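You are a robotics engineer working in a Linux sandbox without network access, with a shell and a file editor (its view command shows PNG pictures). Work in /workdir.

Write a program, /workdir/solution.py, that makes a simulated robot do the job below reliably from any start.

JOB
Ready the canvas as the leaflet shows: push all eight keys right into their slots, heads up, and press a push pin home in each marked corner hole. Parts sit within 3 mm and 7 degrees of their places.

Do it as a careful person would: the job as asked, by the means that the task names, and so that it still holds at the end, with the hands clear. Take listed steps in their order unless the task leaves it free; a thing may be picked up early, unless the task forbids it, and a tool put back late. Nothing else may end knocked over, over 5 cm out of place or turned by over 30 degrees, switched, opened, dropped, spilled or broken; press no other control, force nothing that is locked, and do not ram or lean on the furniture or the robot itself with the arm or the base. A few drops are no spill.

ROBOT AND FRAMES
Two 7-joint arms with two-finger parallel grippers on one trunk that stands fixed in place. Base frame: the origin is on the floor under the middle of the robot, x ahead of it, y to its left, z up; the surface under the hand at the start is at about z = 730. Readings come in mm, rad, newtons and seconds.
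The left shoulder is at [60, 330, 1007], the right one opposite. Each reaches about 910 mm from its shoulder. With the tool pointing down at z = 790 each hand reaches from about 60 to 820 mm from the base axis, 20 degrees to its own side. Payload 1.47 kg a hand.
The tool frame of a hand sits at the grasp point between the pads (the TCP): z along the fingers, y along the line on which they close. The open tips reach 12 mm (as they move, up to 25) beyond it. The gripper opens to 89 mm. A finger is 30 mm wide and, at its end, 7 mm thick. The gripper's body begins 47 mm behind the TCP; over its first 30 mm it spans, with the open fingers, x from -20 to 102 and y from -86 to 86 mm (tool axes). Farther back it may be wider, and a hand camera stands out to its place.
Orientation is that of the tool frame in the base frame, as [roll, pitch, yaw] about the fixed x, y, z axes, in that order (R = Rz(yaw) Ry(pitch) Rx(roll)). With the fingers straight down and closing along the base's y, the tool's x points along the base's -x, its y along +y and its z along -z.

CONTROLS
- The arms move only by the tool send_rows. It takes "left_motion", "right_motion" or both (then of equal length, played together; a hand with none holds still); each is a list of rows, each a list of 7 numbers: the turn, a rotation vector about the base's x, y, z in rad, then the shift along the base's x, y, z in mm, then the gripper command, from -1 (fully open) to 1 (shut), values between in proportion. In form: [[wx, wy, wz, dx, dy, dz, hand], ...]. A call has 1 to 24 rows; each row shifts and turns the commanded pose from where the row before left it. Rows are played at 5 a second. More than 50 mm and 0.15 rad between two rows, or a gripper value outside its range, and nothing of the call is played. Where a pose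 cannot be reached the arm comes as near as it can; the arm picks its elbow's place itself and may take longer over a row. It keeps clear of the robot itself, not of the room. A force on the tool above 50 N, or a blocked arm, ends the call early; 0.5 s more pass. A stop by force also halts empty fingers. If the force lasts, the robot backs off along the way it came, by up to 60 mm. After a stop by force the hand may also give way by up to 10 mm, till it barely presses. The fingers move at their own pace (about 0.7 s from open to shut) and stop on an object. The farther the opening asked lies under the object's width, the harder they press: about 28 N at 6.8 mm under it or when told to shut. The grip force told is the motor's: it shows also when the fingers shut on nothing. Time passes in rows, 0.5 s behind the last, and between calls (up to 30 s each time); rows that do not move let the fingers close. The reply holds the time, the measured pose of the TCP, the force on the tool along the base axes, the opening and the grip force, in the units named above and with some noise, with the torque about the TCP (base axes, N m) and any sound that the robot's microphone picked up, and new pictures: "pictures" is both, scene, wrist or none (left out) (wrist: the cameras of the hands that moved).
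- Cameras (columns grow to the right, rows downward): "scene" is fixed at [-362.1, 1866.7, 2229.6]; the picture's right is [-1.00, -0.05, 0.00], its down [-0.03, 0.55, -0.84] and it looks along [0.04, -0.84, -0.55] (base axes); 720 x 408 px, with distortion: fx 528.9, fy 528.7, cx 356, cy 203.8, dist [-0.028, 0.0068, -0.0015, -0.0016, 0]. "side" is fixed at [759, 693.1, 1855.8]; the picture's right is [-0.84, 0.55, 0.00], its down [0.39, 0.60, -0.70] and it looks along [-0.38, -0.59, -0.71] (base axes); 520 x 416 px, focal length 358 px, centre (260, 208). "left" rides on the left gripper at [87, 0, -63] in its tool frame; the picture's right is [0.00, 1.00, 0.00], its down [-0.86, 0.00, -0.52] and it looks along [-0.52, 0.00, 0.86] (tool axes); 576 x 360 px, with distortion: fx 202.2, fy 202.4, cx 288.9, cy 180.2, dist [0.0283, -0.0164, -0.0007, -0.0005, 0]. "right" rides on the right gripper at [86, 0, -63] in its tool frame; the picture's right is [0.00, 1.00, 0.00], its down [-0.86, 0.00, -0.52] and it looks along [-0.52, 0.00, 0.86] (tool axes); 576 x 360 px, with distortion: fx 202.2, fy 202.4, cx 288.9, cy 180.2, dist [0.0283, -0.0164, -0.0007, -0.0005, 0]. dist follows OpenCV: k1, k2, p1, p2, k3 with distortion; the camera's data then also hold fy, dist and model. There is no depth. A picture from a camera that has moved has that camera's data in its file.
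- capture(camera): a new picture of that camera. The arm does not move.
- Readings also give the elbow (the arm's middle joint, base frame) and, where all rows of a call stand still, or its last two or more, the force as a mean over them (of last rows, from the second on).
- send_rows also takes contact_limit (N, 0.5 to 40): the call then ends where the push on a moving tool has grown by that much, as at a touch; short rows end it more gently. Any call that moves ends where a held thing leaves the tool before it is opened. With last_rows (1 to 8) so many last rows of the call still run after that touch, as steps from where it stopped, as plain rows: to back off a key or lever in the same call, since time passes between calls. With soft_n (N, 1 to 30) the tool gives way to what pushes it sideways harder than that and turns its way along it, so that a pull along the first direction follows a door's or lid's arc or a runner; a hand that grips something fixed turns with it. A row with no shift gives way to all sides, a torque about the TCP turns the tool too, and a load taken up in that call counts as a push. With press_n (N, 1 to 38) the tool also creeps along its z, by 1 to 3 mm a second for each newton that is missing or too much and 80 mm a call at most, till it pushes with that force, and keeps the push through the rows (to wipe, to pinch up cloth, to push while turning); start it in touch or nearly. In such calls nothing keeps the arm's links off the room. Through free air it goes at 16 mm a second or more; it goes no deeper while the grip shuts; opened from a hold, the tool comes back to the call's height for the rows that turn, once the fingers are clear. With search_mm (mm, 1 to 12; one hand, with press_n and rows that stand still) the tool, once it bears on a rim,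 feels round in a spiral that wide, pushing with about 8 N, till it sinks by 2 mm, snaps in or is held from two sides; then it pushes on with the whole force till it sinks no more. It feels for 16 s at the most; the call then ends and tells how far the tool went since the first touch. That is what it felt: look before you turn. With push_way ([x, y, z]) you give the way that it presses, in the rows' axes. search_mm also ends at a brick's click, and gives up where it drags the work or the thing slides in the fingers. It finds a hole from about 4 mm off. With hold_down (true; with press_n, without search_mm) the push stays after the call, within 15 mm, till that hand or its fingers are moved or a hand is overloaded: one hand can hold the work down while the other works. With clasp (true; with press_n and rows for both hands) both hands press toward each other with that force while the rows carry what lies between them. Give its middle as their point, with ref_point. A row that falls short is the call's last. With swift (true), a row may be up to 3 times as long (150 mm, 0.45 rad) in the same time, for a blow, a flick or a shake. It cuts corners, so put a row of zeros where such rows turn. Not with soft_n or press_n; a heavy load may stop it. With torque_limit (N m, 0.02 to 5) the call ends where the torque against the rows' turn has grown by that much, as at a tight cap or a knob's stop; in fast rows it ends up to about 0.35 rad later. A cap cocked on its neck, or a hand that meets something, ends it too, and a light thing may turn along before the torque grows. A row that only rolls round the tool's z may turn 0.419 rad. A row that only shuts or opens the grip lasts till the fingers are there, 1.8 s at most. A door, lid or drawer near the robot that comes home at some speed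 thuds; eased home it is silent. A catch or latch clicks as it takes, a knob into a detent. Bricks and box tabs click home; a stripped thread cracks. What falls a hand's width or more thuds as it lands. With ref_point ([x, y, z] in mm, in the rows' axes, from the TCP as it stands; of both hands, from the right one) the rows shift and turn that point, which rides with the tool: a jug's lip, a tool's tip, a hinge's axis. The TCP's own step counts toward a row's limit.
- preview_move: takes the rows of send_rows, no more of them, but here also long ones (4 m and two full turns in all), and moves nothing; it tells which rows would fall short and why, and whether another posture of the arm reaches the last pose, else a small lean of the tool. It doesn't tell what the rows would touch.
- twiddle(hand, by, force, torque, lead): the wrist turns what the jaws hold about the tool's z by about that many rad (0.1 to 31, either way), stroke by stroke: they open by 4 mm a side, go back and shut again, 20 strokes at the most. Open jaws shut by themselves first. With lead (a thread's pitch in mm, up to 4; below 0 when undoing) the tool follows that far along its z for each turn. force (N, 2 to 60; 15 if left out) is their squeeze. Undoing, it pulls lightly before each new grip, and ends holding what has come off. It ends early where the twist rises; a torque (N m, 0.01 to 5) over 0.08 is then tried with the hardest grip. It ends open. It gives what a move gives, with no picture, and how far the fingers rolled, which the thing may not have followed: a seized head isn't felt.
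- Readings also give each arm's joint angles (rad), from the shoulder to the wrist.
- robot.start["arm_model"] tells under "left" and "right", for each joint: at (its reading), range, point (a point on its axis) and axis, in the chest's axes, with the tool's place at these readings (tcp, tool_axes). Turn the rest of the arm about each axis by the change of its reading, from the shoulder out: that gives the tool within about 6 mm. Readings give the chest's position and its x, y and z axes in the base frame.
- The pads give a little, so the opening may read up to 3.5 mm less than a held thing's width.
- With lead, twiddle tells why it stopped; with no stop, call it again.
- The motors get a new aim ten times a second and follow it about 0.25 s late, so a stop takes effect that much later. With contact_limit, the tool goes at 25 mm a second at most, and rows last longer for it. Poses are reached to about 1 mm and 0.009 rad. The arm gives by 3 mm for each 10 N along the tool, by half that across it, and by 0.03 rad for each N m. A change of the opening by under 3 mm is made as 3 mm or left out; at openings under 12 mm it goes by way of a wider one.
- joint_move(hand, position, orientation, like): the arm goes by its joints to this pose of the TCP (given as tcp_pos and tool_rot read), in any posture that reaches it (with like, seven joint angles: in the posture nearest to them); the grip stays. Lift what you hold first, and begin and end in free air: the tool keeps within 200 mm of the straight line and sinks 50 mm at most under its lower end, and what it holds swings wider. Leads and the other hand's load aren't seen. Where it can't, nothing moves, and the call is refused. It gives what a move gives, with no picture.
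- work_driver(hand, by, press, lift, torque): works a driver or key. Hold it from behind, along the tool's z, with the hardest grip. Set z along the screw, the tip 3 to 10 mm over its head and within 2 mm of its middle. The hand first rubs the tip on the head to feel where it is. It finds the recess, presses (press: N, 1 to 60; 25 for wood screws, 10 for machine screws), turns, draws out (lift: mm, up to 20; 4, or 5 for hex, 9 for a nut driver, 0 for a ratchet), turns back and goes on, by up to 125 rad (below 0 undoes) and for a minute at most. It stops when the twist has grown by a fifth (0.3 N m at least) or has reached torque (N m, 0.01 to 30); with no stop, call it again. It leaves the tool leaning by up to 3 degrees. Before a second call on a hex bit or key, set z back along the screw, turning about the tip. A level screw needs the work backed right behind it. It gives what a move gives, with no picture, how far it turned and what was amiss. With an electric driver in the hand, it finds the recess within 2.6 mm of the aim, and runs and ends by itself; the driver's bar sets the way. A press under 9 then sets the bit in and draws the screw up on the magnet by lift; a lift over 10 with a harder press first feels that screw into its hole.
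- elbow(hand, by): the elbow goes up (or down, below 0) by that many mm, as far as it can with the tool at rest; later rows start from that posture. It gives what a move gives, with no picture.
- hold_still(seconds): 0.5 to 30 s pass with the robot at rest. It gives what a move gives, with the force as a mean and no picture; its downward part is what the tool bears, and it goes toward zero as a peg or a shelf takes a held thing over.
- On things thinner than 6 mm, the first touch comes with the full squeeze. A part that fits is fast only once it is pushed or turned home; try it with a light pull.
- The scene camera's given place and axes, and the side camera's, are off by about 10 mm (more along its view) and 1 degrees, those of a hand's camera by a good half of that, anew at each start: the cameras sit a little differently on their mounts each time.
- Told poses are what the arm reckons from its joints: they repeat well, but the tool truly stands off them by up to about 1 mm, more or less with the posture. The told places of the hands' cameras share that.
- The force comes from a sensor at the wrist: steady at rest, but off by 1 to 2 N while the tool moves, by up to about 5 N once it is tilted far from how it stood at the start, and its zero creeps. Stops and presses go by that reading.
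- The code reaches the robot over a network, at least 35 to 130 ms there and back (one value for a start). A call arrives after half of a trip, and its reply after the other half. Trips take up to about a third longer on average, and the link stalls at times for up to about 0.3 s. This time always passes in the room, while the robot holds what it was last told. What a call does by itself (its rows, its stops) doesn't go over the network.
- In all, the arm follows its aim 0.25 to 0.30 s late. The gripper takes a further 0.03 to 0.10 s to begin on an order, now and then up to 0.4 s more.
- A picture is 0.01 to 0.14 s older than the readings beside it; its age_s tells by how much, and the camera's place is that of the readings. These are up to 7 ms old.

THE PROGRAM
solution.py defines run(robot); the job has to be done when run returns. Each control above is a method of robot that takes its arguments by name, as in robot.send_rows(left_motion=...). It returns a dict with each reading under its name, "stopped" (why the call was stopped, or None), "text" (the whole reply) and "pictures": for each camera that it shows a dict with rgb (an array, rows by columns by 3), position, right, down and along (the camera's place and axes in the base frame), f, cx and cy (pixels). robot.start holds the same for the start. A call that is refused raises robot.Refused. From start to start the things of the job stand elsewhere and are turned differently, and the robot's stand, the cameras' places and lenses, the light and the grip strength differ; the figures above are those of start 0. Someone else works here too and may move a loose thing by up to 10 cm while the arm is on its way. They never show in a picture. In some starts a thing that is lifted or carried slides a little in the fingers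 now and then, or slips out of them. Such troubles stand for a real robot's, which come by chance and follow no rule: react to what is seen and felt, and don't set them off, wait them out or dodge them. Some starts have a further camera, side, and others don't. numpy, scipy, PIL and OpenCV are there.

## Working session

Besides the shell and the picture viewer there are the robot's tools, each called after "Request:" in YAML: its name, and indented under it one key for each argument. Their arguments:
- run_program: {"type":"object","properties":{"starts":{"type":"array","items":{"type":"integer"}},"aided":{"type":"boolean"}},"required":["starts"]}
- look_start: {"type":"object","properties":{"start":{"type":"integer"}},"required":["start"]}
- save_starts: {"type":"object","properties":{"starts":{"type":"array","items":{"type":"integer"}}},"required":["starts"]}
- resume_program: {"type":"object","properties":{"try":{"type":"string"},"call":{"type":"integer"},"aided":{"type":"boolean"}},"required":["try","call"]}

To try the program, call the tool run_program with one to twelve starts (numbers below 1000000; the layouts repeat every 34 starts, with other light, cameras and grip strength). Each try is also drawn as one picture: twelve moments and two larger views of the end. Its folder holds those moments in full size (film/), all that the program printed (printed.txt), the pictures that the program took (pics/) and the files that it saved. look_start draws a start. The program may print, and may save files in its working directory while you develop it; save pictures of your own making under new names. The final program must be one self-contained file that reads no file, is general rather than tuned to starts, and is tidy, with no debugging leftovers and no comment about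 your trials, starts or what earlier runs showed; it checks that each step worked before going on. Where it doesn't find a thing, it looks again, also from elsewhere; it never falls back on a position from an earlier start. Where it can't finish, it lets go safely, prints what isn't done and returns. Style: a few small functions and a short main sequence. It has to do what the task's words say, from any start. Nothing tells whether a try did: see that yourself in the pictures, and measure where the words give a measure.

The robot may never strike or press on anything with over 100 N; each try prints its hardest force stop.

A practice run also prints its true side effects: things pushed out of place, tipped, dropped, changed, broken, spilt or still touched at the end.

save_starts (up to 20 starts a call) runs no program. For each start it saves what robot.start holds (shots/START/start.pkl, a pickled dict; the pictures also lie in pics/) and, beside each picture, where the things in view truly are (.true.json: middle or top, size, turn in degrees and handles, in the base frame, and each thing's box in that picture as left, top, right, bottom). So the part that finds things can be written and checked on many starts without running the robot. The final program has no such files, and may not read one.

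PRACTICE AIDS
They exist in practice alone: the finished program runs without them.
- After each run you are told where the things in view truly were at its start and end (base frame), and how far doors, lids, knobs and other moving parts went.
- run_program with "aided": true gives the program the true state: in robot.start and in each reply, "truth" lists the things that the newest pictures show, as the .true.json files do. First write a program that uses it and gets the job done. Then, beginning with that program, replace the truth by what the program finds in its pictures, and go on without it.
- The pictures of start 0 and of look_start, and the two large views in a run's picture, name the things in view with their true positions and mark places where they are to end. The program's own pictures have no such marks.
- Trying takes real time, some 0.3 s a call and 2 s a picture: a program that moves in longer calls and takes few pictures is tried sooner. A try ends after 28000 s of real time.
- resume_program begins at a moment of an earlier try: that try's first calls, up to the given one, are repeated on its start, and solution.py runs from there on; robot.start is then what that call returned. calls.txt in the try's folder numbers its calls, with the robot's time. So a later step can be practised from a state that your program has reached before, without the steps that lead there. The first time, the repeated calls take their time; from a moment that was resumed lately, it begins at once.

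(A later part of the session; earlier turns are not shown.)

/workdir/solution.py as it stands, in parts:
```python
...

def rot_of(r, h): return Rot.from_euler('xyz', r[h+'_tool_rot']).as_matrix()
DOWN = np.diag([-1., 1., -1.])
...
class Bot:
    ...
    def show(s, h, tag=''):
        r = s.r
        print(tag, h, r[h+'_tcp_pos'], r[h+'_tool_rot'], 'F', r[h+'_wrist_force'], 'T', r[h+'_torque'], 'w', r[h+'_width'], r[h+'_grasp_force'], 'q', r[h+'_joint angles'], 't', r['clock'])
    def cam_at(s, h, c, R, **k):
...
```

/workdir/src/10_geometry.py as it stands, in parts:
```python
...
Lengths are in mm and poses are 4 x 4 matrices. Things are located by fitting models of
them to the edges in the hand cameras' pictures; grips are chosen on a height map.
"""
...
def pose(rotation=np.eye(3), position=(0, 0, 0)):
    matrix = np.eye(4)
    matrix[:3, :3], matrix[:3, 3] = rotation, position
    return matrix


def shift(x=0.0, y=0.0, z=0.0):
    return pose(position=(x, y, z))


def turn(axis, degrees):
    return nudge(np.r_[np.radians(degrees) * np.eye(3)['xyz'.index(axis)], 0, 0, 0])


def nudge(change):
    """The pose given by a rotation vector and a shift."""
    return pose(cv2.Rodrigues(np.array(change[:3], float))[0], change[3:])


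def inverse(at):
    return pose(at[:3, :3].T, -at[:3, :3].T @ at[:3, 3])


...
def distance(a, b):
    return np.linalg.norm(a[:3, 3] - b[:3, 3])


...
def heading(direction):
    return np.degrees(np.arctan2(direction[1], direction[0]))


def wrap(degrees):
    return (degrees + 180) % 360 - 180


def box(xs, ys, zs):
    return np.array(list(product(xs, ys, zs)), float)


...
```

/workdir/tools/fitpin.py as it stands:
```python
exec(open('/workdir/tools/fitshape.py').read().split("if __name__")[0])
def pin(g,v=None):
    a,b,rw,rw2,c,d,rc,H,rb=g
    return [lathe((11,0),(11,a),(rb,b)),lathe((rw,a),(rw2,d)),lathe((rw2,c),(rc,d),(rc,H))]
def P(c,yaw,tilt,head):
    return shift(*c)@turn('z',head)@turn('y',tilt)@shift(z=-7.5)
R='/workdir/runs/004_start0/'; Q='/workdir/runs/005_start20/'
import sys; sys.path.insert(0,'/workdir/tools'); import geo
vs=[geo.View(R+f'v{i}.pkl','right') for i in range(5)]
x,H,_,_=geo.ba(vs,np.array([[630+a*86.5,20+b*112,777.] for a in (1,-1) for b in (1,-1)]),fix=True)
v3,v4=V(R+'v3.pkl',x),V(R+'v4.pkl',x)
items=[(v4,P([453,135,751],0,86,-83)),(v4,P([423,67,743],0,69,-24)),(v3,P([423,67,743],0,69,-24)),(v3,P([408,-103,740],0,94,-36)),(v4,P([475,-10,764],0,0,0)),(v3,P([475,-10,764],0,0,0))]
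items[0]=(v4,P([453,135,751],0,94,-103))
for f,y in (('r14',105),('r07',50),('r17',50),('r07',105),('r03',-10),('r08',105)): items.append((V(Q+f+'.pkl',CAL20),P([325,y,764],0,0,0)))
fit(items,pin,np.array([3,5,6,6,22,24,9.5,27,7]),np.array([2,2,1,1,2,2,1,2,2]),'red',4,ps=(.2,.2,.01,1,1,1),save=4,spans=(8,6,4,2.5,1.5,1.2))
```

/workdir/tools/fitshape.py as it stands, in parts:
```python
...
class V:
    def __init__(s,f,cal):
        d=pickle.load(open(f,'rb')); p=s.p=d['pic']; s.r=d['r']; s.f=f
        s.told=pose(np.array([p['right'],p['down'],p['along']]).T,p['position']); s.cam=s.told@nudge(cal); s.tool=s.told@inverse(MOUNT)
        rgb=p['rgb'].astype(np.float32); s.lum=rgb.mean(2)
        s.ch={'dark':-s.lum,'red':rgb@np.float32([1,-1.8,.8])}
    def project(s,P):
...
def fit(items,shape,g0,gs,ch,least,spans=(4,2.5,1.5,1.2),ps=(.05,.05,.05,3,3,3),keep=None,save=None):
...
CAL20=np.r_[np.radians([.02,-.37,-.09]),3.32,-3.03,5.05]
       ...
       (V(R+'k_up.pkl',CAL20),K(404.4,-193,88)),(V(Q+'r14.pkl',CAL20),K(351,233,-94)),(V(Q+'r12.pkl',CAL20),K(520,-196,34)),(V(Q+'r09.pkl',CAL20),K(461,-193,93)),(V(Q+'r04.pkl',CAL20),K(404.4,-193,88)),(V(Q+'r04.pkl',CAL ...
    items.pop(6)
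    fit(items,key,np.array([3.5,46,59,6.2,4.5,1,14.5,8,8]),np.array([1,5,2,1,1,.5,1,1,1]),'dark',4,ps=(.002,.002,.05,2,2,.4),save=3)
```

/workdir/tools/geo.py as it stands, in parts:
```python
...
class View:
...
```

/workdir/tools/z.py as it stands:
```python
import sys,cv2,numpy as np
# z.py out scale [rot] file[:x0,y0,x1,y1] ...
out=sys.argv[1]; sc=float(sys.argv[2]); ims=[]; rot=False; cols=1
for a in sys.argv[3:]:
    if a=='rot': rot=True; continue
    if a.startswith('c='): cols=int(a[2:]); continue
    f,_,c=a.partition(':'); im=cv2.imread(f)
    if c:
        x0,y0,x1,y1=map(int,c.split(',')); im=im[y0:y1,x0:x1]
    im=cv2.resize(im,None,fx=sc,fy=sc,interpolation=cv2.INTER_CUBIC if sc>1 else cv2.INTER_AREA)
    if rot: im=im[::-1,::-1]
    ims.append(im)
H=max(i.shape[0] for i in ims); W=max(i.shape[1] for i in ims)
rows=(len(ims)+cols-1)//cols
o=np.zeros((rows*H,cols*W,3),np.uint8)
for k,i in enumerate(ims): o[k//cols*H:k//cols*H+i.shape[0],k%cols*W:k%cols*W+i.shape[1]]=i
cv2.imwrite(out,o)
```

View /workdir/view/a.png

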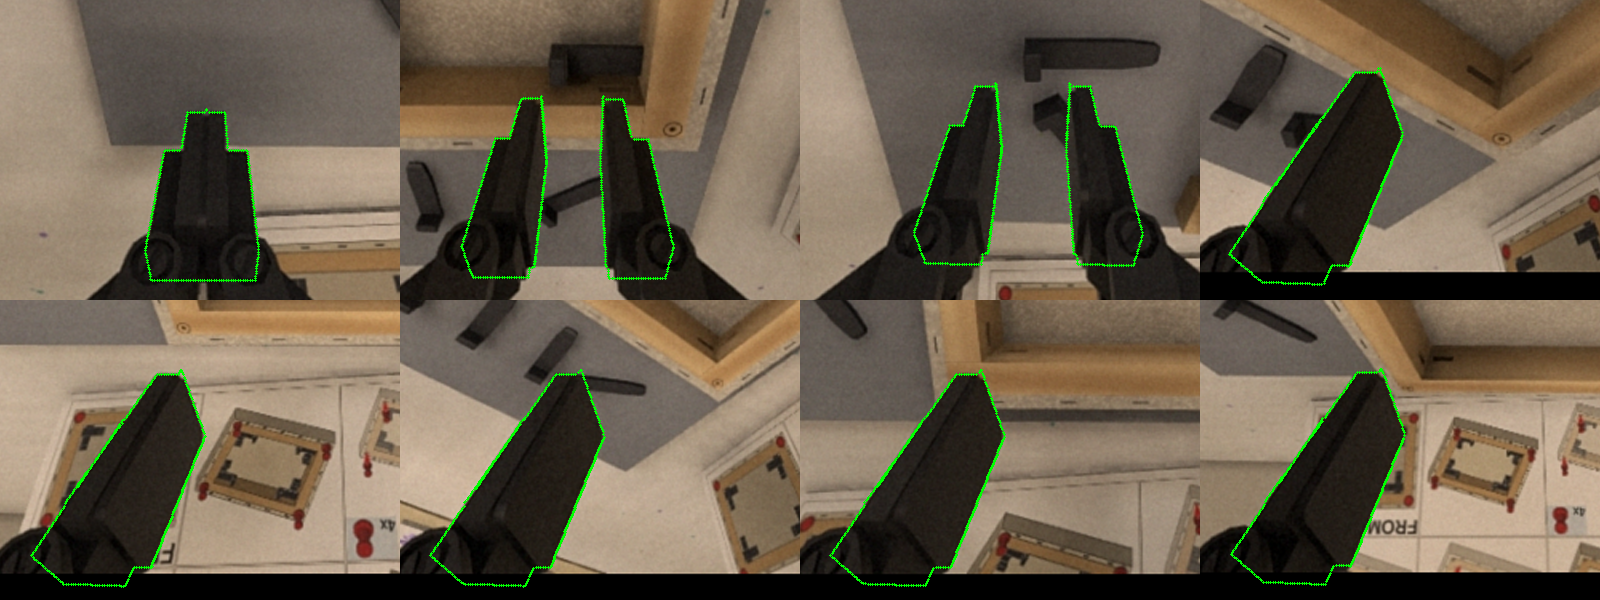

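```bash
cd /workdir; python3 - <<'E'
import re
s=open('tools/fitshape.py').read()
s=s.replace("rgb=p['rgb'].astype(np.float32); s.lum","import os; G=float(os.environ.get('G',1)); rgb=(p['rgb'].astype(np.float32)/100)**G*100/G; s.lum")
s=s.replace("rgb@np.float32([1,-1.8,.8])","rgb@np.float32([1,-1.8,.8] if G==1 else [1,-2.1,1.1])")
s=s.replace("items.pop(6)","items.pop(6); items.pop()").replace("'dark',4,ps","'dark',2,ps")
open('tools/fitshape.py','w').write(s)
E
sed -i "s/'red',4/'red',1.5/" tools/fitpin.py
for G in 1 1.5 2.2; do echo G $G; G=$G python3 tools/fitshape.py;  G=$G python3 tools/fitpin.py | tail -13; done 2>&1
python3 tools/z.py view/a.png 7 rot c=3 runs/006_start20/closed.png:245,205,325,320 runs/006_start20/k_above.png:225,205,335,320 runs/005_start20/r02.png:70,225,215,340
```

```text
G 1
n 1721 med 0.0996580716853942 shape [ 4.17 44.48 58.92  6.02  3.93  1.34 13.96  7.9   7.97]
[[-0.04  0.23 -0.04  0.01 -1.33 -0.17]
 [ 0.    0.32 -0.05 -0.07 -0.63 -0.01]
 [-0.02  0.24  0.04 -0.43 -1.01 -0.11]
 [ 0.02  0.    0.06 -0.32 -1.24 -0.84]
 [ 0.03  0.38  0.26  0.49 -0.06 -0.45]
 [ 0.03  0.2   0.09 -0.37 -1.1   0.4 ]
 [ 0.01  0.1   0.03 -0.76 -0.54 -1.24]
 [-0.01  0.08 -0.12 -0.92  0.14 -0.42]
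 [-0.01  0.2   0.05 -1.55 -0.73 -0.71]]
n 1344 med 0.17533057168589622 shape [ 2.01  5.29  6.42  5.81 23.28 25.67  8.89 28.09  7.77]
[[-1.07  5.43  0.05  0.31  0.72 -1.92]
 [ 9.56  0.31 -0.02 -0.05  2.14 -0.5 ]
 [10.67 -3.23 -0.02  0.86  2.45 -0.61]
 [22.81  3.11  0.4  -1.02  3.56  0.94]
 [-2.78 -1.73  0.26  0.91 -0.84 -0.5 ]
 [-0.11 -0.76 -0.05  0.73 -0.02 -0.46]
 [ 2.14  2.74 -0.   -3.62  2.29 -1.7 ]
 [ 0.2  -0.33 -0.09 -6.21 -4.81 -4.57]
 [ 0.05  0.57  0.04 -3.02  4.63 -3.54]
 [-0.43  1.05 -0.02 -4.41 -1.81 -2.73]
 [-0.72  1.73  0.05 -0.89 -1.71 -2.55]
 [ 0.48  2.44  0.04 -5.05  1.44 -4.62]]
G 1.5
n 1725 med 0.0969600913170485 shape [ 4.27 44.46 58.93  6.03  3.96  1.32 14.06  7.94  7.99]
[[-0.03  0.19 -0.02 -0.   -1.33 -0.27]
 [ 0.01  0.29 -0.03 -0.08 -0.64 -0.1 ]
 [-0.02  0.18  0.05 -0.44 -0.99 -0.12]
 [ 0.01  0.02  0.04 -0.34 -1.   -0.63]
 [ 0.03  0.31  0.26  0.46 -0.07 -0.53]
 [ 0.03  0.2   0.08 -0.38 -1.07  0.45]
 [ 0.02  0.05  0.05 -0.17 -0.26 -0.93]
 [-0.02  0.06 -0.11 -0.43  0.04 -0.18]
 [-0.01  0.12  0.03 -0.95 -0.9  -0.45]]
n 1321 med 0.18883524227593848 shape [ 2.33  5.66  6.54  5.8  23.49 24.87  8.9  27.37  7.76]
[[-0.88  4.61  0.06 -0.75  0.25 -1.31]
 [ 9.67  1.41  1.8  -4.17  2.73 -0.39]
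 [10.03 -2.13 -0.14 -2.23  0.16  1.62]
 [22.02  1.71  0.01 -4.25  5.47 -0.54]
 [-1.29 -0.62  0.18 -0.99  2.02  1.53]
 [-0.26 -1.16 -0.02  0.39 -0.13  1.07]
 [-2.01 -4.65  0.   -5.1   3.31 -2.81]
 [ 3.77 -3.89 -0.22 -4.62 -3.61 -3.05]
 [-7.91 -6.02 -0.01 -1.51  2.87 -1.87]
 [ 1.81 -3.43 -0.16 -6.63 -2.98 -4.47]
 [ 0.45 -1.31  0.04 -2.7  -3.46 -6.08]
 [-0.28 -0.38  0.08 -7.05  1.84 -5.79]]
G 2.2
n 1723 med 0.10169854764289105 shape [ 4.44 44.36 59.02  6.04  4.01  1.23 14.19  8.    8.02]
[[-0.02  0.17  0.02 -0.03 -1.37 -0.44]
 [ 0.03  0.28 -0.   -0.1  -0.68 -0.29]
 [-0.03  0.19  0.05 -0.47 -0.97 -0.17]
 [-0.01  0.02  0.04 -0.38 -0.9  -0.65]
 [ 0.02  0.3   0.26  0.43 -0.06 -0.67]
 [ 0.03  0.22  0.05 -0.41 -1.04  0.42]
 [ 0.03  0.    0.08  0.17 -0.07 -0.78]
 [-0.03  0.03 -0.11 -0.02 -0.05 -0.  ]
 [ 0.02  3.47  1.5  -0.33 -1.13 -0.03]]
n 1258 med 0.23773286281744394 shape [ 1.9   3.97  6.48  5.77 27.49 24.29  8.85 26.34  9.02]
[[-1.96  7.03  0.1  -2.02 -0.27 -1.25]
 [ 8.86 -2.   -0.18 -4.11  2.64  0.13]
 [10.11 -2.15 -0.15 -5.57 -2.31  4.32]
 [21.77  1.87 -0.01 -8.63  7.84 -2.06]
 [ 5.57  3.92  0.85  0.84 -0.89  0.35]
 [-0.15 -2.21 -0.05  0.09 -0.15  3.23]
 [-1.82 -7.7  -0.04 -0.68  1.67  0.03]
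 [ 3.59 -3.18 -0.17 -1.42 -1.23  0.28]
 [-5.61 -3.41 -0.    0.01  1.21  0.3 ]
 [ 1.72 -2.67 -0.11 -3.46 -1.85 -1.27]
 [ 0.05 -1.38  0.04 -0.97 -2.45 -2.31]
 [-0.12 -0.34  0.16 -2.66  0.7  -0.5 ]]
```

View /workdir/view/a.png

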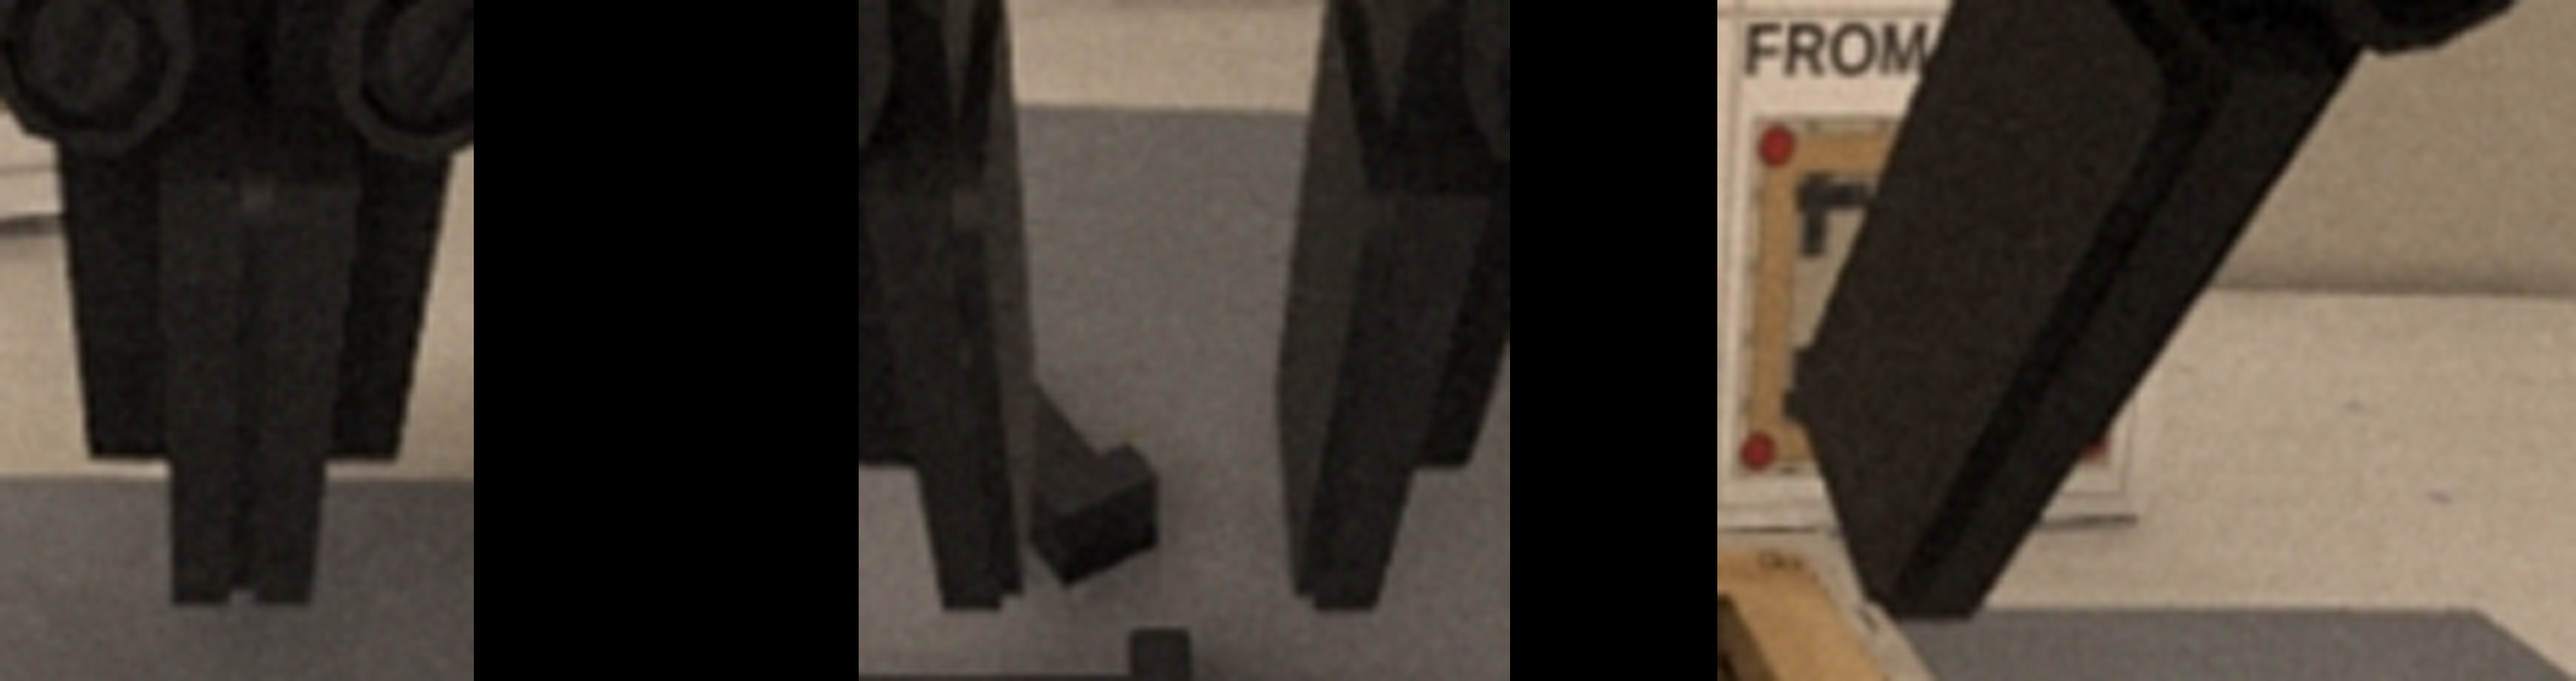

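```bash
cd /workdir; cat > tools/fitfinger.py <<'E'
exec(open('/workdir/tools/fitshape.py').read().split("if __name__")[0])
def fingers(g,v):
    pt,pw,pz,W,t0,t1,rz,rw,r0,r1,zt_open,zt_mid,gap,dx,dy,dz=g
    w=v.w/2+gap; zt=(zt_open if v.w>80 else 25.2 if v.w<15 else zt_mid); out=[]
    for s in (1,-1):
        m=np.array([1,s,1])
        out+=[(box([-pw,pw],[w,w+pt+1],[zt-pz,zt-34]))*m,
              np.vstack([box([-W,W],[w+pt,w+t0],[zt]),box([-W,W],[w+pt,w+t1],[zt-34])])*m,
              np.vstack([box([-rw,rw],[w+pt,w+r0],[zt-rz]),box([-rw,rw],[w+pt,w+r1],[zt-40])])*m]
    return [o+[dx,dy,dz] for o in out]
def keep(v,o,S):
    z=np.array([S[int(k)][int(a),2]*(1-t)+S[int(k)][int(b),2]*t for k,a,b,t in o[:,:4]])
    return z>S[1][:,2].max()-24
R='/workdir/runs/006_start20/'; Q='/workdir/runs/005_start20/'
items=[]
for f,w in ((R+'closed',0),(R+'s_out',None),(R+'k_above',None),(Q+'r04',88.8),(Q+'r00',88.8),(Q+'r03',88.8),(Q+'r01',88.8),(R+'k_up2',None)):
    v=V(f+'.pkl',CAL20); v.w=v.r['right_width'] if w is None else w; items.append((v,v.tool)); print(v.w)
fit(items,fingers,np.array([1.7,15,1.2,15,6.5,6.5,10,7,13,13,11,25.5,0,0,0,-1]),np.array([.1,.1,.1,.01,1,1,5,4,4,4,1,1,.3,1,1,1]),'dark',2,ps=(.0001,.0001,.0001,.01,.01,.01),save=2.4,spans=(4,4,2.5,1.5,1.2,1.2),keep=keep)
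E
G=2.2 python3 tools/fitfinger.py
```

```text
0
20.0
24.0
88.8
88.8
88.8
88.8
8.1
n 1757 med 0.1112312819898702 shape [ 1.7  14.74 -0.96 15.65  6.87  7.01  8.81  8.05 13.5  13.72 13.18 24.41 -0.38  1.18  0.07 -3.55]
[[-0.   -0.    0.   -0.33  0.01 -0.  ]
 [ 0.    0.    0.    1.19 -0.   -0.  ]
 [ 0.    0.    0.    1.04 -0.    0.  ]
 [-0.    0.    0.   -0.    0.01 -0.  ]
 [-0.    0.    0.    0.    0.   -0.  ]
 [ 0.    0.    0.   -0.01 -0.02 -0.  ]
 [-0.   -0.    0.   -0.    0.    0.  ]
 [ 0.   -0.    0.    0.   -0.    0.  ]]
```

View /workdir/view/a.png

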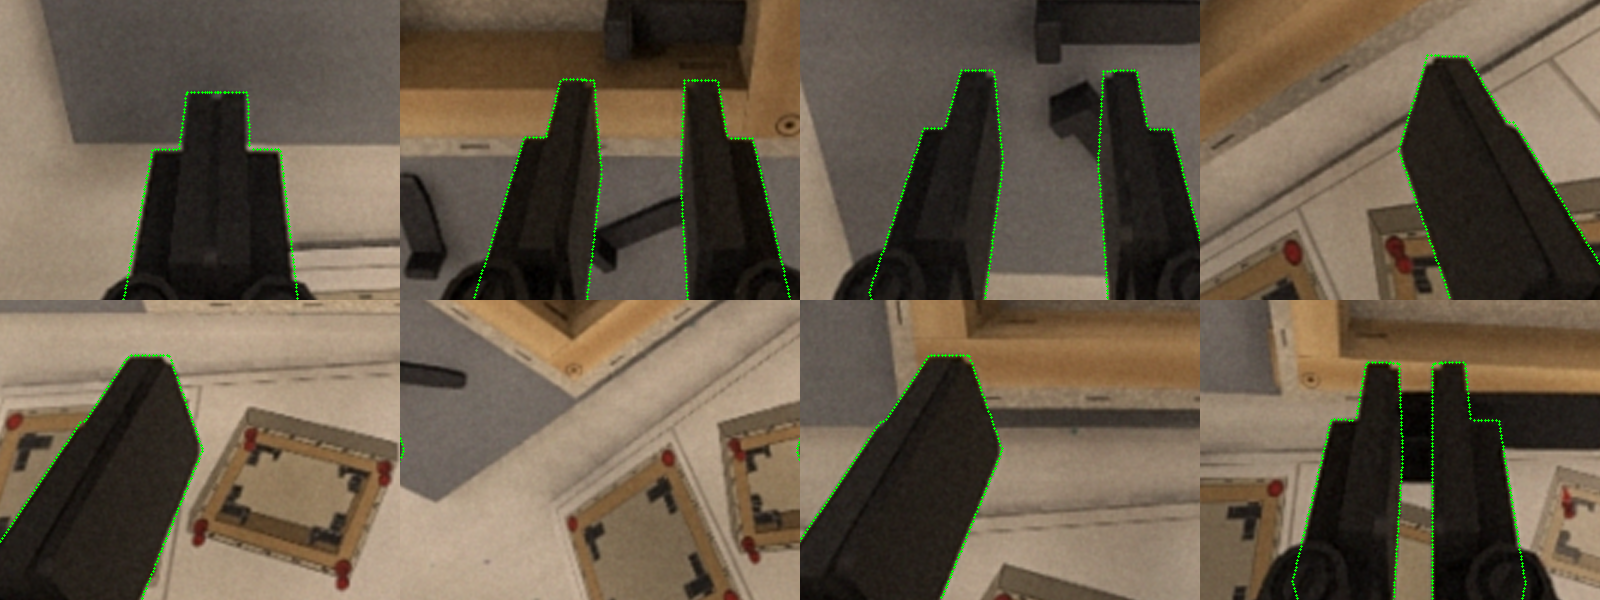

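```bash
cd /workdir; cat > src/40_arm.py <<'E'

# ---------------------------------------------------------------- arms

class Setback(Exception):
    """A step did not work; the part in question is tried afresh."""


def attitude(tool):
    """A tool's lean from straight down (a rotation vector) and the heading of its x."""
    axis = np.cross((0, 0, -1), tool[:3, 2])
    lean = axis / (np.linalg.norm(axis) + 1e-9) * np.arccos(np.clip(-tool[2, 2], -1, 1))
    return lean, heading((nudge(np.r_[-lean, 0, 0, 0]) @ tool)[:3, 0])


def tool_pose(position, facing, lean=(0, 0, 0)):
    return nudge(np.r_[lean, position]) @ turn('z', facing) @ turn('x', 180)


def between(start, end, stride, extra_turn=0):
    """Poses from start to end in steps that are short enough for rows."""
    (lean, facing), (end_lean, end_facing) = attitude(start), attitude(end)
    spin = wrap(end_facing - facing) + extra_turn
    swing = abs(np.radians(spin)) + np.linalg.norm(end_lean - lean)
    count = int(max(distance(start, end) / stride, swing / 0.14)) + 1
    return [tool_pose(start[:3, 3] + share * (end - start)[:3, 3], facing + share * spin,
                      lean + share * (end_lean - lean))
            for share in np.arange(1, count + 1) / count]


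class Arm:
    def __init__(self, robot, name):
        self.robot, self.name, self.reading = robot, name, robot.start
        self.side = 1 if name == 'left' else -1
        model = robot.start['arm_model'][name]
        self.shoulder = np.add(robot.start['chest position'], model['point'][0])
        self.at = self.measured()
        self.told_mount = inverse(self.at) @ told_camera(robot.start['pictures'][name])
        self.mount = self.told_mount
        self.opening = WIDE_OPEN
        self.load = None

    def read(self, what):
        return self.reading[f'{self.name}_{what}']

    def measured(self):
        return pose(Rotation.from_euler('xyz', self.read('tool_rot')).as_matrix(),
                    self.read('tcp_pos'))

    def rows(self, path):
        return [[*Rotation.from_matrix(b[:3, :3] @ a[:3, :3].T).as_rotvec().tolist(),
                 *(b - a)[:3, 3].tolist(), 1 - 2 * self.opening / WIDE_OPEN]
                for a, b in zip([self.at] + path, path)]

    def follow(self, path, **options):
        """Play a path; False if it was stopped on the way."""
        for first in range(0, len(path), 24):
            leg = path[first:first + 24]
            self.reading = self.robot.send_rows(**{self.name + '_motion': self.rows(leg)},
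                                                **options)
            self.at = self.measured() if self.reading['stopped'] else leg[-1]
            if self.reading['stopped']:
                return False
        return True

    def slide(self, target, stride=15, **options):
        return self.follow(between(self.at, target, stride), **options)

    def set_opening(self, opening):
        self.opening = opening
        self.follow([self.at])

    def bearing(self, tool):
        return heading(tool[:3, 3] - self.shoulder)

    def extra_turns(self, target):
        """The ways round to a target, the one that winds the wrist least first."""
        spin = wrap(attitude(target)[1] - attitude(self.at)[1])
        wound = self.side * np.degrees(self.read('joint angles')[6]) + spin \
            - wrap(self.bearing(target) - self.bearing(self.at))
        return sorted((0, 360, -360), key=lambda extra: abs(wound + extra))[:2]

    def reaches(self, path):
        sparse = path[::-1][::len(path) // 24 + 1][::-1]
        reply = self.robot.preview_move(**{self.name + '_motion': self.rows(sparse)})
        return 'fall short' not in reply['text']

    def reposture(self, tool):
        """Go to a pose in free air by the joints, ending with the elbow up."""
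        bearing = self.bearing(tool)
        like = [-self.side * np.radians(bearing), 0.3, 0, 1.8, 0, 1.0,
                self.side * np.radians(wrap(attitude(tool)[1] - bearing))]
        self.reading = self.robot.joint_move(
            hand=self.name, position=tool[:3, 3].tolist(), like=like,
            orientation=Rotation.from_matrix(tool[:3, :3]).as_euler('xyz').tolist())
        self.at = self.measured()

    def look(self):
        picture = self.robot.capture(camera=self.name)['pictures'][self.name]
        self.at = told_camera(picture) @ inverse(self.told_mount)
        return View(picture, self.at, self.mount, self.read('width'))

E
cat > tools/dev0.py <<'E'
WIDE_OPEN=89
def told_camera(p): return pose(np.array([p['right'],p['down'],p['along']]).T,p['position'])
import pickle
np.set_printoptions(suppress=True,linewidth=170,precision=2)
def shot(a,name):
    p=a.robot.capture(camera=a.name)['pictures'][a.name]
    pickle.dump({'pic':p,'r':{k:v for k,v in a.reading.items() if k!='pictures'}},open(name+'.pkl','wb')); cv2.imwrite(name+'.png',p['rgb'][...,::-1])
def show(a,tag=''):
    print(tag,a.name,a.read('tcp_pos'),'err',(a.measured()-a.at)[:3,3],'F',a.read('wrist_force'),'w',a.read('width'),a.read('grasp_force'),'q',a.read('joint angles'),'t',a.reading['clock'],a.reading['stopped'] or '')
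def go(a,T):
    for ex in a.extra_turns(T):
        path=between(a.at,T,40,ex)
        if a.reaches(path): a.follow(path+[T]); return
        print('short',a.robot.preview_move(**{a.name+'_motion':a.rows(path[::-1][::len(path)//24+1][::-1])})['text'][:300])
    print('REPOSTURE'); a.reposture(T)
E
cat src/10_geometry.py src/40_arm.py tools/dev0.py > solution.py; cat >> solution.py <<'E'
def run(robot):
    L,R=Arm(robot,'left'),Arm(robot,'right')
    tr=robot.start['truth']; C=np.array([t['centre'] for t in tr if t['name']=='deep canvas'][0])+[0,0,18]
    pickle.dump(C,open('C.pk','wb'))
    park=lambda a: tool_pose([400,a.side*520,1020],a.side*-90+a.side*0)
    for a in (L,R):
        a.reposture(park(a)); show(a,'park')
    for a in (R,L):
        k=0
        for facing,tilt,roll,w in ((-120,0,0,89),(-90,25,0,89),(-60,0,20,34),(0,-20,0,89),(30,15,0,22),(90,0,-20,89),(120,0,0,0),(150,-15,0,14)):
            f=a.bearing(shift(*C))+facing*a.side
            T=tool_pose([0,0,0],f)@turn('y',tilt)@turn('x',roll)
            cam=T@a.mount@turn('x',12)
            T[:3,3]=C-cam[:3,2]*235-cam[:3,3]
            a.opening=w; go(a,T); show(a,k); shot(a,f'{a.name[0]}{k:02d}'); k+=1
        a.opening=0
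        pin=[t['centre'] for t in tr if t['name']=='push pin' and t['tilt']==0]
        T=tool_pose(C+[-86.5,a.side*30,60],a.bearing(shift(*C))+90*a.side); go(a,T); shot(a,f'{a.name[0]}{k:02d}')
        a.slide(shift(z=-30)@T); a.slide(shift(z=-40)@T,1,contact_limit=2); show(a,'touch'); a.slide(shift(z=40)@T)
        if a is R:
            P=np.array(pin[-1]); a.opening=32
            T=tool_pose(P+[0,0,20-12+25],180-45)
            go(a,shift(z=90)@T); a.slide(shift(z=35)@T); shot(a,'p_above'); a.slide(T); a.set_opening(0); show(a,'grip'); shot(a,'p_grip')
            for z in (1,3,6,10): a.slide(shift(z=z)@T); show(a,f'pull{z}')
            a.slide(shift(z=70)@T)
            H=tool_pose(C+[-86.5,-112,28-12+25],180-45)
            go(a,shift(z=32)@H); shot(a,'p_hover'); a.slide(shift(z=14)@H); show(a,'hover')
            for z in np.arange(12,-12,-1.5):
                a.slide(shift(z=z)@H); show(a,f'push{z} dz {a.measured()[2,3]-H[2,3]:.1f}')
                if a.read('wrist_force')[2]>22: break
            a.slide(a.measured()); a.set_opening(30); a.slide(shift(z=50)@H); shot(a,'p_done')
            print([t for t in a.reading['truth'] if t['name']=='push pin'])
            a.set_opening(0); a.slide(shift(z=22)@H)
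            for z in np.arange(14,-6,-2):
                a.slide(shift(z=z)@H); show(a,f'press{z} dz {a.measured()[2,3]-H[2,3]-12:.1f}')
                if a.read('wrist_force')[2]>30: break
            a.slide(shift(z=90)@H)
        a.slide(shift(z=60)@a.at)
        go(a,park(a)); show(a,'park')
E
```

```text
(no output)
```

Request:
run_program:
  starts: [5,7,24,11]
  aided: true

```text
start 5: the program crashed; ended at 13 s after 13 calls; force stops 0; side effects: none; picture: runs/007_start5/film.png
truly, at the start (base frame, mm): canvas key middle [451.0, 233.0, 748.0], turned -94.0 degrees; canvas key middle [451.0, -193.0, 748.0], turned 93.0 degrees; canvas key middle [499.0, 253.0, 748.0], turned 78.0 degrees; canvas key middle [504.0, -193.0, 748.0], turned 88.0 degrees; canvas key middle [561.0, 233.0, 748.0], turned -94.0 degrees; canvas key middle [561.0, -193.0, 748.0], turned 93.0 degrees; canvas key middle [614.0, 233.0, 748.0], turned -85.0 degrees; canvas key middle [614.0, -193.0, 748.0], turned 88.0 degrees; push pin middle [407.0, 219.0, 751.0], turned 147.0 degrees; push pin middle [425.0, 50.0, 764.0], turned -90.0 degrees; push pin middle [425.0, -10.0, 764.0], turned -90.0 degrees; push pin middle [425.0, -65.0, 764.0], turned -90.0 degrees; deep canvas middle [580.0, 20.0, 759.0], turned -90.0 degrees; canvas parts board middle [550.0, 20.0, 743.0], turned -90.0 degrees
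truly, at the end (base frame, mm): canvas key middle [451.0, 233.0, 748.0], turned -94.0 degrees; canvas key middle [451.0, -193.0, 748.0], turned 93.0 degrees; canvas key middle [499.0, 253.0, 748.0], turned 78.0 degrees; canvas key middle [504.0, -193.0, 748.0], turned 88.0 degrees; canvas key middle [561.0, 233.0, 748.0], turned -94.0 degrees; canvas key middle [561.0, -193.0, 748.0], turned 93.0 degrees; canvas key middle [614.0, 233.0, 748.0], turned -85.0 degrees; canvas key middle [614.0, -193.0, 748.0], turned 88.0 degrees; push pin middle [407.0, 219.0, 751.0], turned 147.0 degrees; push pin middle [425.0, 50.0, 764.0], turned -90.0 degrees; push pin middle [425.0, -10.0, 764.0], turned -90.0 degrees; push pin middle [425.0, -65.0, 764.0], turned -90.0 degrees; deep canvas middle [580.0, 20.0, 759.0], turned -90.0 degrees; canvas parts board middle [550.0, 20.0, 743.0], turned -90.0 degrees; canvas leaflet middle [884.0, -36.0, 863.0], turned -99.0 degrees
park left [399.8, 519.8, 1020.0] err [0. 0. 0.] F [-0.2, 0.1, 0.0] w 88.8 0.1 q [-0.48, -0.298, -0.026, 2.192, -0.007, 1.25, -2.072] t 2.7 
park right [399.8, -519.8, 1019.6] err [0. 0. 0.] F [-0.1, 0.1, 0.2] w 88.8 0.1 q [-0.485, -0.302, -0.021, 2.199, -0.009, 1.239, -2.075] t 5.7 
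0 right [589.0, 15.8, 935.8] err [ 0.69 -0.16 -0.29] F [0.1, -0.2, 0.2] w 88.8 0.0 q [0.265, 0.642, 0.464, 1.295, -0.284, 1.276, -1.951] t 9.9 
1 right [622.5, -42.9, 917.1] err [ 0.28 -0.18 -0.18] F [0.0, -0.1, -0.2] w 88.8 0.1 q [0.014, 0.757, 0.492, 1.22, 0.103, 1.321, -1.792] t 12.4 
short right hand would fall short: row 5, 6, 7 (row 5: the arm is stretched; short by 10.0 mm and 0.105 rad; no clear posture reaches the last pose from here; it does with the tool turned by [0.367, -0.349, -0.122] rad about the base axes)
short right hand would fall short: row 11, 12, 13, 14, 15, 16, 17, 18 (row 11: the arm is stretched; short by 2.0 mm and 0.07 rad; no clear posture reaches the last pose from here; it does with the tool turned by [0.367, -0.349, -0.122] rad about the base axes)
REPOSTURE
Traceback (most recent call last):
  File "solution.py", line 203, in run
    a.opening=w; go(a,T); show(a,k); shot(a,f'{a.name[0]}{k:02d}'); k+=1
                 ~~^^^^^
  File "solution.py", line 188, in go
    print('REPOSTURE'); a.reposture(T)
                        ~~~~~~~~~~~^^^
  File "solution.py", line 164, in reposture
    self.reading = self.robot.joint_move(
                   ~~~~~~~~~~~~~~~~~~~~~^
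Refused: it found no way there; nothing moved

start 7: the program ran to its end; ended at 124 s after 115 calls; force stops 0; side effects: none; picture: runs/007_start7/film.png
truly, at the start (base frame, mm): canvas key middle [351.0, 183.0, 748.0], turned -94.0 degrees; canvas key middle [351.0, -243.0, 748.0], turned 93.0 degrees; canvas key middle [404.0, 183.0, 748.0], turned -85.0 degrees; canvas key middle [404.0, -243.0, 748.0], turned 88.0 degrees; canvas key middle [461.0, 183.0, 748.0], turned -94.0 degrees; canvas key middle [461.0, -243.0, 748.0], turned 93.0 degrees; canvas key middle [514.0, 183.0, 748.0], turned -85.0 degrees; canvas key middle [514.0, -243.0, 748.0], turned 88.0 degrees; push pin middle [293.0, 83.0, 751.0], turned -149.0 degrees; push pin middle [325.0, 0.0, 764.0], turned -90.0 degrees; push pin middle [325.0, -60.0, 764.0], turned -90.0 degrees; push pin middle [273.0, -128.0, 743.0], turned 132.0 degrees; deep canvas middle [480.0, -30.0, 759.0], turned -90.0 degrees; canvas parts board middle [450.0, -30.0, 743.0], turned -90.0 degrees; canvas leaflet middle [755.0, -161.0, 863.0], turned -97.0 degrees
truly, at the end (base frame, mm): canvas key middle [351.0, 183.0, 748.0], turned -94.0 degrees; canvas key middle [351.0, -243.0, 748.0], turned 93.0 degrees; canvas key middle [404.0, 183.0, 748.0], turned -85.0 degrees; canvas key middle [405.0, -243.0, 748.0], turned 88.0 degrees; canvas key middle [461.0, 183.0, 748.0], turned -94.0 degrees; canvas key middle [461.0, -243.0, 748.0], turned 93.0 degrees; canvas key middle [514.0, 183.0, 748.0], turned -85.0 degrees; canvas key middle [515.0, -243.0, 748.0], turned 88.0 degrees; push pin middle [293.0, 83.0, 751.0], turned -149.0 degrees; push pin middle [325.0, 0.0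, 764.0], turned -90.0 degrees; push pin middle [394.0, -142.0, 789.0], turned -104.0 degrees; purple poured coaster middle [515.0, -755.0, 734.0], turned -86.0 degrees
141.2, 833.1] err [-1.7  0.8  5.1] F [-3.5, -2.3, 13.1] w 0.0 21.3 q [0.799, -0.063, -0.284, 2.539, -0.028, 0.663, -1.819] t 76.5 
press8 dz 3.4 right [392.4, -141.0, 833.4] err [-1.1  1.   7.4] F [-5.1, -3.3, 17.6] w 0.0 21.2 q [0.799, -0.061, -0.284, 2.539, -0.026, 0.663, -1.82] t 77.4 
press6 dz 3.3 right [392.8, -140.7, 833.3] err [-0.7  1.3  9.3] F [-6.7, -4.3, 22.0] w 0.0 22.4 q [0.798, -0.059, -0.284, 2.538, -0.024, 0.663, -1.82] t 78.2 
press4 dz 3.2 right [393.0, -140.6, 833.2] err [-0.5  1.4 11.2] F [-7.6, -4.4, 25.9] w 0.0 21.8 q [0.798, -0.059, -0.284, 2.538, -0.024, 0.66, -1.822] t 79.1 
press2 dz 3.1 right [393.5, -140.4, 833.1] err [ 0.   1.6 13.1] F [-9.1, -5.3, 30.4] w 0.0 21.8 q [0.798, -0.056, -0.284, 2.536, -0.023, 0.66, -1.824] t 79.9 
park right [397.6, -520.4, 1019.5] err [-2.4 -0.4 -0.5] F [0.3, 0.2, -0.2] w 0.0 21.5 q [0.321, -0.417, -0.714, 2.189, -0.274, 1.288, -1.838] t 86.3 
0 left [488.5, -27.6, 935.3] err [-0.32 -0.14 -0.56] F [0.4, 0.4, 0.3] w 88.7 0.1 q [0.19, 0.375, 0.59, 1.716, -0.229, 1.122, -1.955] t 90.3 
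1 left [529.0, 27.2, 917.3] err [-0.5   0.27  0.2 ] F [0.4, 0.4, 0.3] w 88.7 0.1 q [-0.044, 0.489, 0.562, 1.651, 0.185, 1.182, -1.881] t 92.8 
2 left [427.8, -11.4, 925.6] err [-0.97 -0.31 -0.86] F [-0.2, 0.5, 0.0] w 33.7 0.1 q [0.222, -0.016, 0.579, 2.278, -0.33, 0.62, -0.705] t 95.6 
3 left [514.1, -58.9, 928.4] err [-0.96  0.45 -1.01] F [-0.1, 0.5, 0.1] w 88.7 0.1 q [0.552, 0.92, 0.37, 0.785, -0.255, 1.82, 0.108] t 99.3 
4 left [429.8, -18.9, 927.1] err [-1.19  1.38 -0.97] F [-0.2, 0.0, 0.1] w 21.6 0.0 q [0.433, 0.04, 0.372, 2.185, -0.243, 0.719, 0.784] t 101.9 
5 left [431.9, -1.0, 925.5] err [-0.51  0.27 -0.59] F [-0.4, 0.4, 0.1] w 88.4 0.0 q [0.391, -0.063, 0.339, 2.363, 0.023, 0.483, 1.574] t 104.8 
6 left [477.7, -38.4, 935.2] err [-0.09  0.51 -0.66] F [-0.2, 0.4, 0.0] w 0.0 20.6 q [0.457, 0.33, 0.305, 1.728, -0.11, 1.103, 2.183] t 107.2 
7 left [468.3, 0.9, 931.4] err [-0.48  0.64 -1.41] F [0.2, 0.3, 0.1] w 14.0 0.0 q [0.374, 0.079, 0.267, 2.128, 0.182, 0.724, 2.424] t 109.5 
touch left [393.6, 0.1, 800.9] err [0. 0. 0.] F [-0.2, 0.6, 0.4] w 0.0 22.5 q [0.449, 0.279, 0.332, 2.236, -0.147, 0.649, 1.751] t 116.1 stopped in row 8 (left hand): the force on the tool changed by as much as was asked; the commanded pose now lies on the row's line, as far along as the tool got
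park left [400.4, 520.8, 1020.2] err [0.4 0.8 0.2] F [0.0, 0.4, 0.0] w 0.0 22.6 q [0.37, -0.417, -0.747, 2.175, -0.293, 1.299, -1.82] t 124.1

start 24: the program crashed; ended at 13 s after 13 calls; force stops 0; side effects: none; picture: runs/007_start24/film.png
truly, at the start (base frame, mm): canvas key middle [401.0, 233.0, 748.0], turned -94.0 degrees; canvas key middle [401.0, -193.0, 748.0], turned 93.0 degrees; canvas key middle [454.0, 233.0, 748.0], turned -85.0 degrees; canvas key middle [455.0, -193.0, 748.0], turned 88.0 degrees; canvas key middle [511.0, 233.0, 748.0], turned -94.0 degrees; canvas key middle [511.0, -193.0, 748.0], turned 93.0 degrees; canvas key middle [564.0, 233.0, 748.0], turned -85.0 degrees; canvas key middle [565.0, -193.0, 748.0], turned 88.0 degrees; push pin middle [354.0, 153.0, 751.0], turned 152.0 degrees; push pin middle [375.0, 50.0, 764.0], turned -90.0 degrees; push pin middle [375.0, -10.0, 764.0], turned -90.0 degrees; push pin middle [325.0, -132.0, 741.0], turned -122.0 degrees; deep canvas middle [530.0, 20.0, 759.0], turned -90.0 degrees; canvas parts board middle [500.0, 20.0, 743.0], turned -90.0 degrees
truly, at the end (base frame, mm): canvas key middle [401.0, 233.0, 748.0], turned -94.0 degrees; canvas key middle [401.0, -193.0, 748.0], turned 93.0 degrees; canvas key middle [454.0, 233.0, 748.0], turned -85.0 degrees; canvas key middle [455.0, -193.0, 748.0], turned 88.0 degrees; canvas key middle [511.0, 233.0, 748.0], turned -94.0 degrees; canvas key middle [511.0, -193.0, 748.0], turned 93.0 degrees; canvas key middle [564.0, 233.0, 748.0], turned -85.0 degrees; canvas key middle [565.0, -193.0, 748.0], turned 88.0 degrees; push pin middle [354.0, 153.0, 751.0], turned 152.0 degrees; push pin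 middle [375.0, 50.0, 764.0], turned -90.0 degrees; push pin middle [375.0, -10.0, 764.0], turned -90.0 degrees; push pin middle [325.0, -132.0, 741.0], turned -122.0 degrees; deep canvas middle [530.0, 20.0, 759.0], turned -90.0 degrees; canvas parts board middle [500.0, 20.0, 743.0], turned -90.0 degrees; canvas leaflet middle [833.0, 41.0, 863.0], turned -104.0 degrees
park left [400.0, 519.9, 1020.0] err [0. 0. 0.] F [-0.1, -0.1, 0.0] w 88.8 0.1 q [-0.483, -0.298, -0.021, 2.194, -0.009, 1.244, -2.07] t 2.6 
park right [400.3, -519.3, 1020.8] err [0. 0. 0.] F [-0.1, -0.1, 0.2] w 88.8 0.1 q [-0.475, -0.298, -0.03, 2.19, -0.007, 1.25, -2.07] t 5.7 
0 right [539.0, 16.8, 934.6] err [ 0.76  0.37 -1.35] F [0.1, 0.3, 0.1] w 88.8 0.0 q [0.197, 0.494, 0.546, 1.546, -0.274, 1.182, -1.937] t 10.1 
1 right [574.8, -40.1, 915.4] err [-0.16  0.32 -1.86] F [-0.3, 0.6, 0.8] w 88.8 0.2 q [-0.047, 0.599, 0.546, 1.494, 0.131, 1.215, -1.834] t 12.4 
short right hand would fall short: row 7 (row 7: the arm is stretched; short by 5.0 mm and 0.052 rad; no clear posture reaches the last pose from here; it does with the tool turned by [0.192, -0.157, -0.07] rad about the base axes)
short right hand would fall short: row 14, 15, 16, 17, 18 (row 14: joint 7 at its end (1 is at the shoulder); short by 1.0 mm and 0.122 rad; no clear posture reaches the last pose from here; it does with the tool turned by [0.192, -0.157, -0.07] rad about the base axes)
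REPOSTURE
Traceback (most recent call last):
  File "solution.py", line 203, in run
    a.opening=w; go(a,T); show(a,k); shot(a,f'{a.name[0]}{k:02d}'); k+=1
                 ~~^^^^^
  File "solution.py", line 188, in go
    print('REPOSTURE'); a.reposture(T)
                        ~~~~~~~~~~~^^^
  File "solution.py", line 164, in reposture
    self.reading = self.robot.joint_move(
                   ~~~~~~~~~~~~~~~~~~~~~^
Refused: it found no way there; nothing moved

start 11: the program crashed; ended at 11 s after 13 calls; force stops 0; side effects: none; picture: runs/007_start11/film.png
truly, at the start (base frame, mm): canvas key middle [451.0, 283.0, 748.0], turned -94.0 degrees; canvas key middle [451.0, -143.0, 748.0], turned 93.0 degrees; canvas key middle [504.0, 283.0, 748.0], turned -85.0 degrees; canvas key middle [504.0, -143.0, 748.0], turned 88.0 degrees; canvas key middle [561.0, 283.0, 748.0], turned -94.0 degrees; canvas key middle [561.0, -143.0, 748.0], turned 93.0 degrees; canvas key middle [614.0, 283.0, 748.0], turned -85.0 degrees; canvas key middle [614.0, -143.0, 748.0], turned 88.0 degrees; push pin middle [409.0, 189.0, 751.0], turned -134.0 degrees; push pin middle [425.0, 100.0, 764.0], turned -90.0 degrees; push pin middle [425.0, 40.0, 764.0], turned -90.0 degrees; push pin middle [395.0, -51.0, 751.0], turned 150.0 degrees; deep canvas middle [580.0, 70.0, 759.0], turned -90.0 degrees; canvas parts board middle [550.0, 70.0, 743.0], turned -90.0 degrees
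truly, at the end (base frame, mm): canvas key middle [451.0, 283.0, 748.0], turned -94.0 degrees; canvas key middle [451.0, -143.0, 748.0], turned 93.0 degrees; canvas key middle [504.0, 283.0, 748.0], turned -85.0 degrees; canvas key middle [504.0, -143.0, 748.0], turned 88.0 degrees; canvas key middle [561.0, 283.0, 748.0], turned -94.0 degrees; canvas key middle [561.0, -143.0, 748.0], turned 93.0 degrees; canvas key middle [614.0, 283.0, 748.0], turned -85.0 degrees; canvas key middle [614.0, -143.0, 748.0], turned 88.0 degrees; push pin middle [409.0, 189.0, 751.0], turned -134.0 degrees; push pin middle [425.0, 100.0, 764.0], turned -90.0 degrees; push pin middle [425.0, 40.0, 764.0], turned -90.0 degrees; push pin middle [395.0, -51.0, 751.0], turned 150.0 degrees; deep canvas middle [580.0, 70.0, 759.0], turned -90.0 degrees; canvas parts board middle [550.0, 70.0, 743.0], turned -90.0 degrees; canvas leaflet middle [850.0, 15.0, 863.0], turned -94.0 degrees
park left [399.5, 520.3, 1020.2] err [0. 0. 0.] F [0.1, 0.1, -0.3] w 88.7 0.1 q [-0.476, -0.298, -0.033, 2.194, -0.005, 1.248, -2.073] t 2.5 
park right [399.9, -520.1, 1020.2] err [0. 0. 0.] F [0.0, 0.3, 0.0] w 88.7 0.2 q [-0.48, -0.298, -0.026, 2.194, -0.009, 1.246, -2.073] t 4.4 
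0 right [588.2, 68.0, 934.5] err [-0.23  1.3  -1.18] F [0.1, 0.1, 0.2] w 88.7 0.1 q [0.36, 0.78, 0.504, 1.084, -0.36, 1.358, -1.934] t 8.6 
1 right [626.0, 11.0, 916.2] err [-0.03  0.55 -0.79] F [0.1, 0.2, 0.0] w 88.7 0.1 q [0.113, 0.904, 0.555, 0.993, 0.002, 1.396, -1.73] t 10.8 
short right hand would fall short: row 3, 4, 5, 6, 7 (row 3: the arm is stretched; short by 9.0 mm and 0.105 rad; no clear posture reaches the last pose from here; it does with the tool turned by [0.401, -0.314, -0.122] rad about the base axes)
short right hand would fall short: row 6, 7, 8, 9, 10, 11, 12, 13, 14, 15, 16, 17, 18 (row 6: the arm is stretched; short by 1.0 mm and 0.07 rad; no clear posture reaches the last pose from here; it does with the tool turned by [0.401, -0.314, -0.122] rad about the base axes)
REPOSTURE
Traceback (most recent call last):
  File "solution.py", line 203, in run
    a.opening=w; go(a,T); show(a,k); shot(a,f'{a.name[0]}{k:02d}'); k+=1
                 ~~^^^^^
  File "solution.py", line 188, in go
    print('REPOSTURE'); a.reposture(T)
                        ~~~~~~~~~~~^^^
  File "solution.py", line 164, in reposture
    self.reading = self.robot.joint_move(
                   ~~~~~~~~~~~~~~~~~~~~~^
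Refused: it found no way there; nothing moved
```

```bash
cd /workdir; ls runs
```

```text
002_start1
004_start0
005_start20
006_start20
007_start11
007_start24
007_start5
007_start7
```

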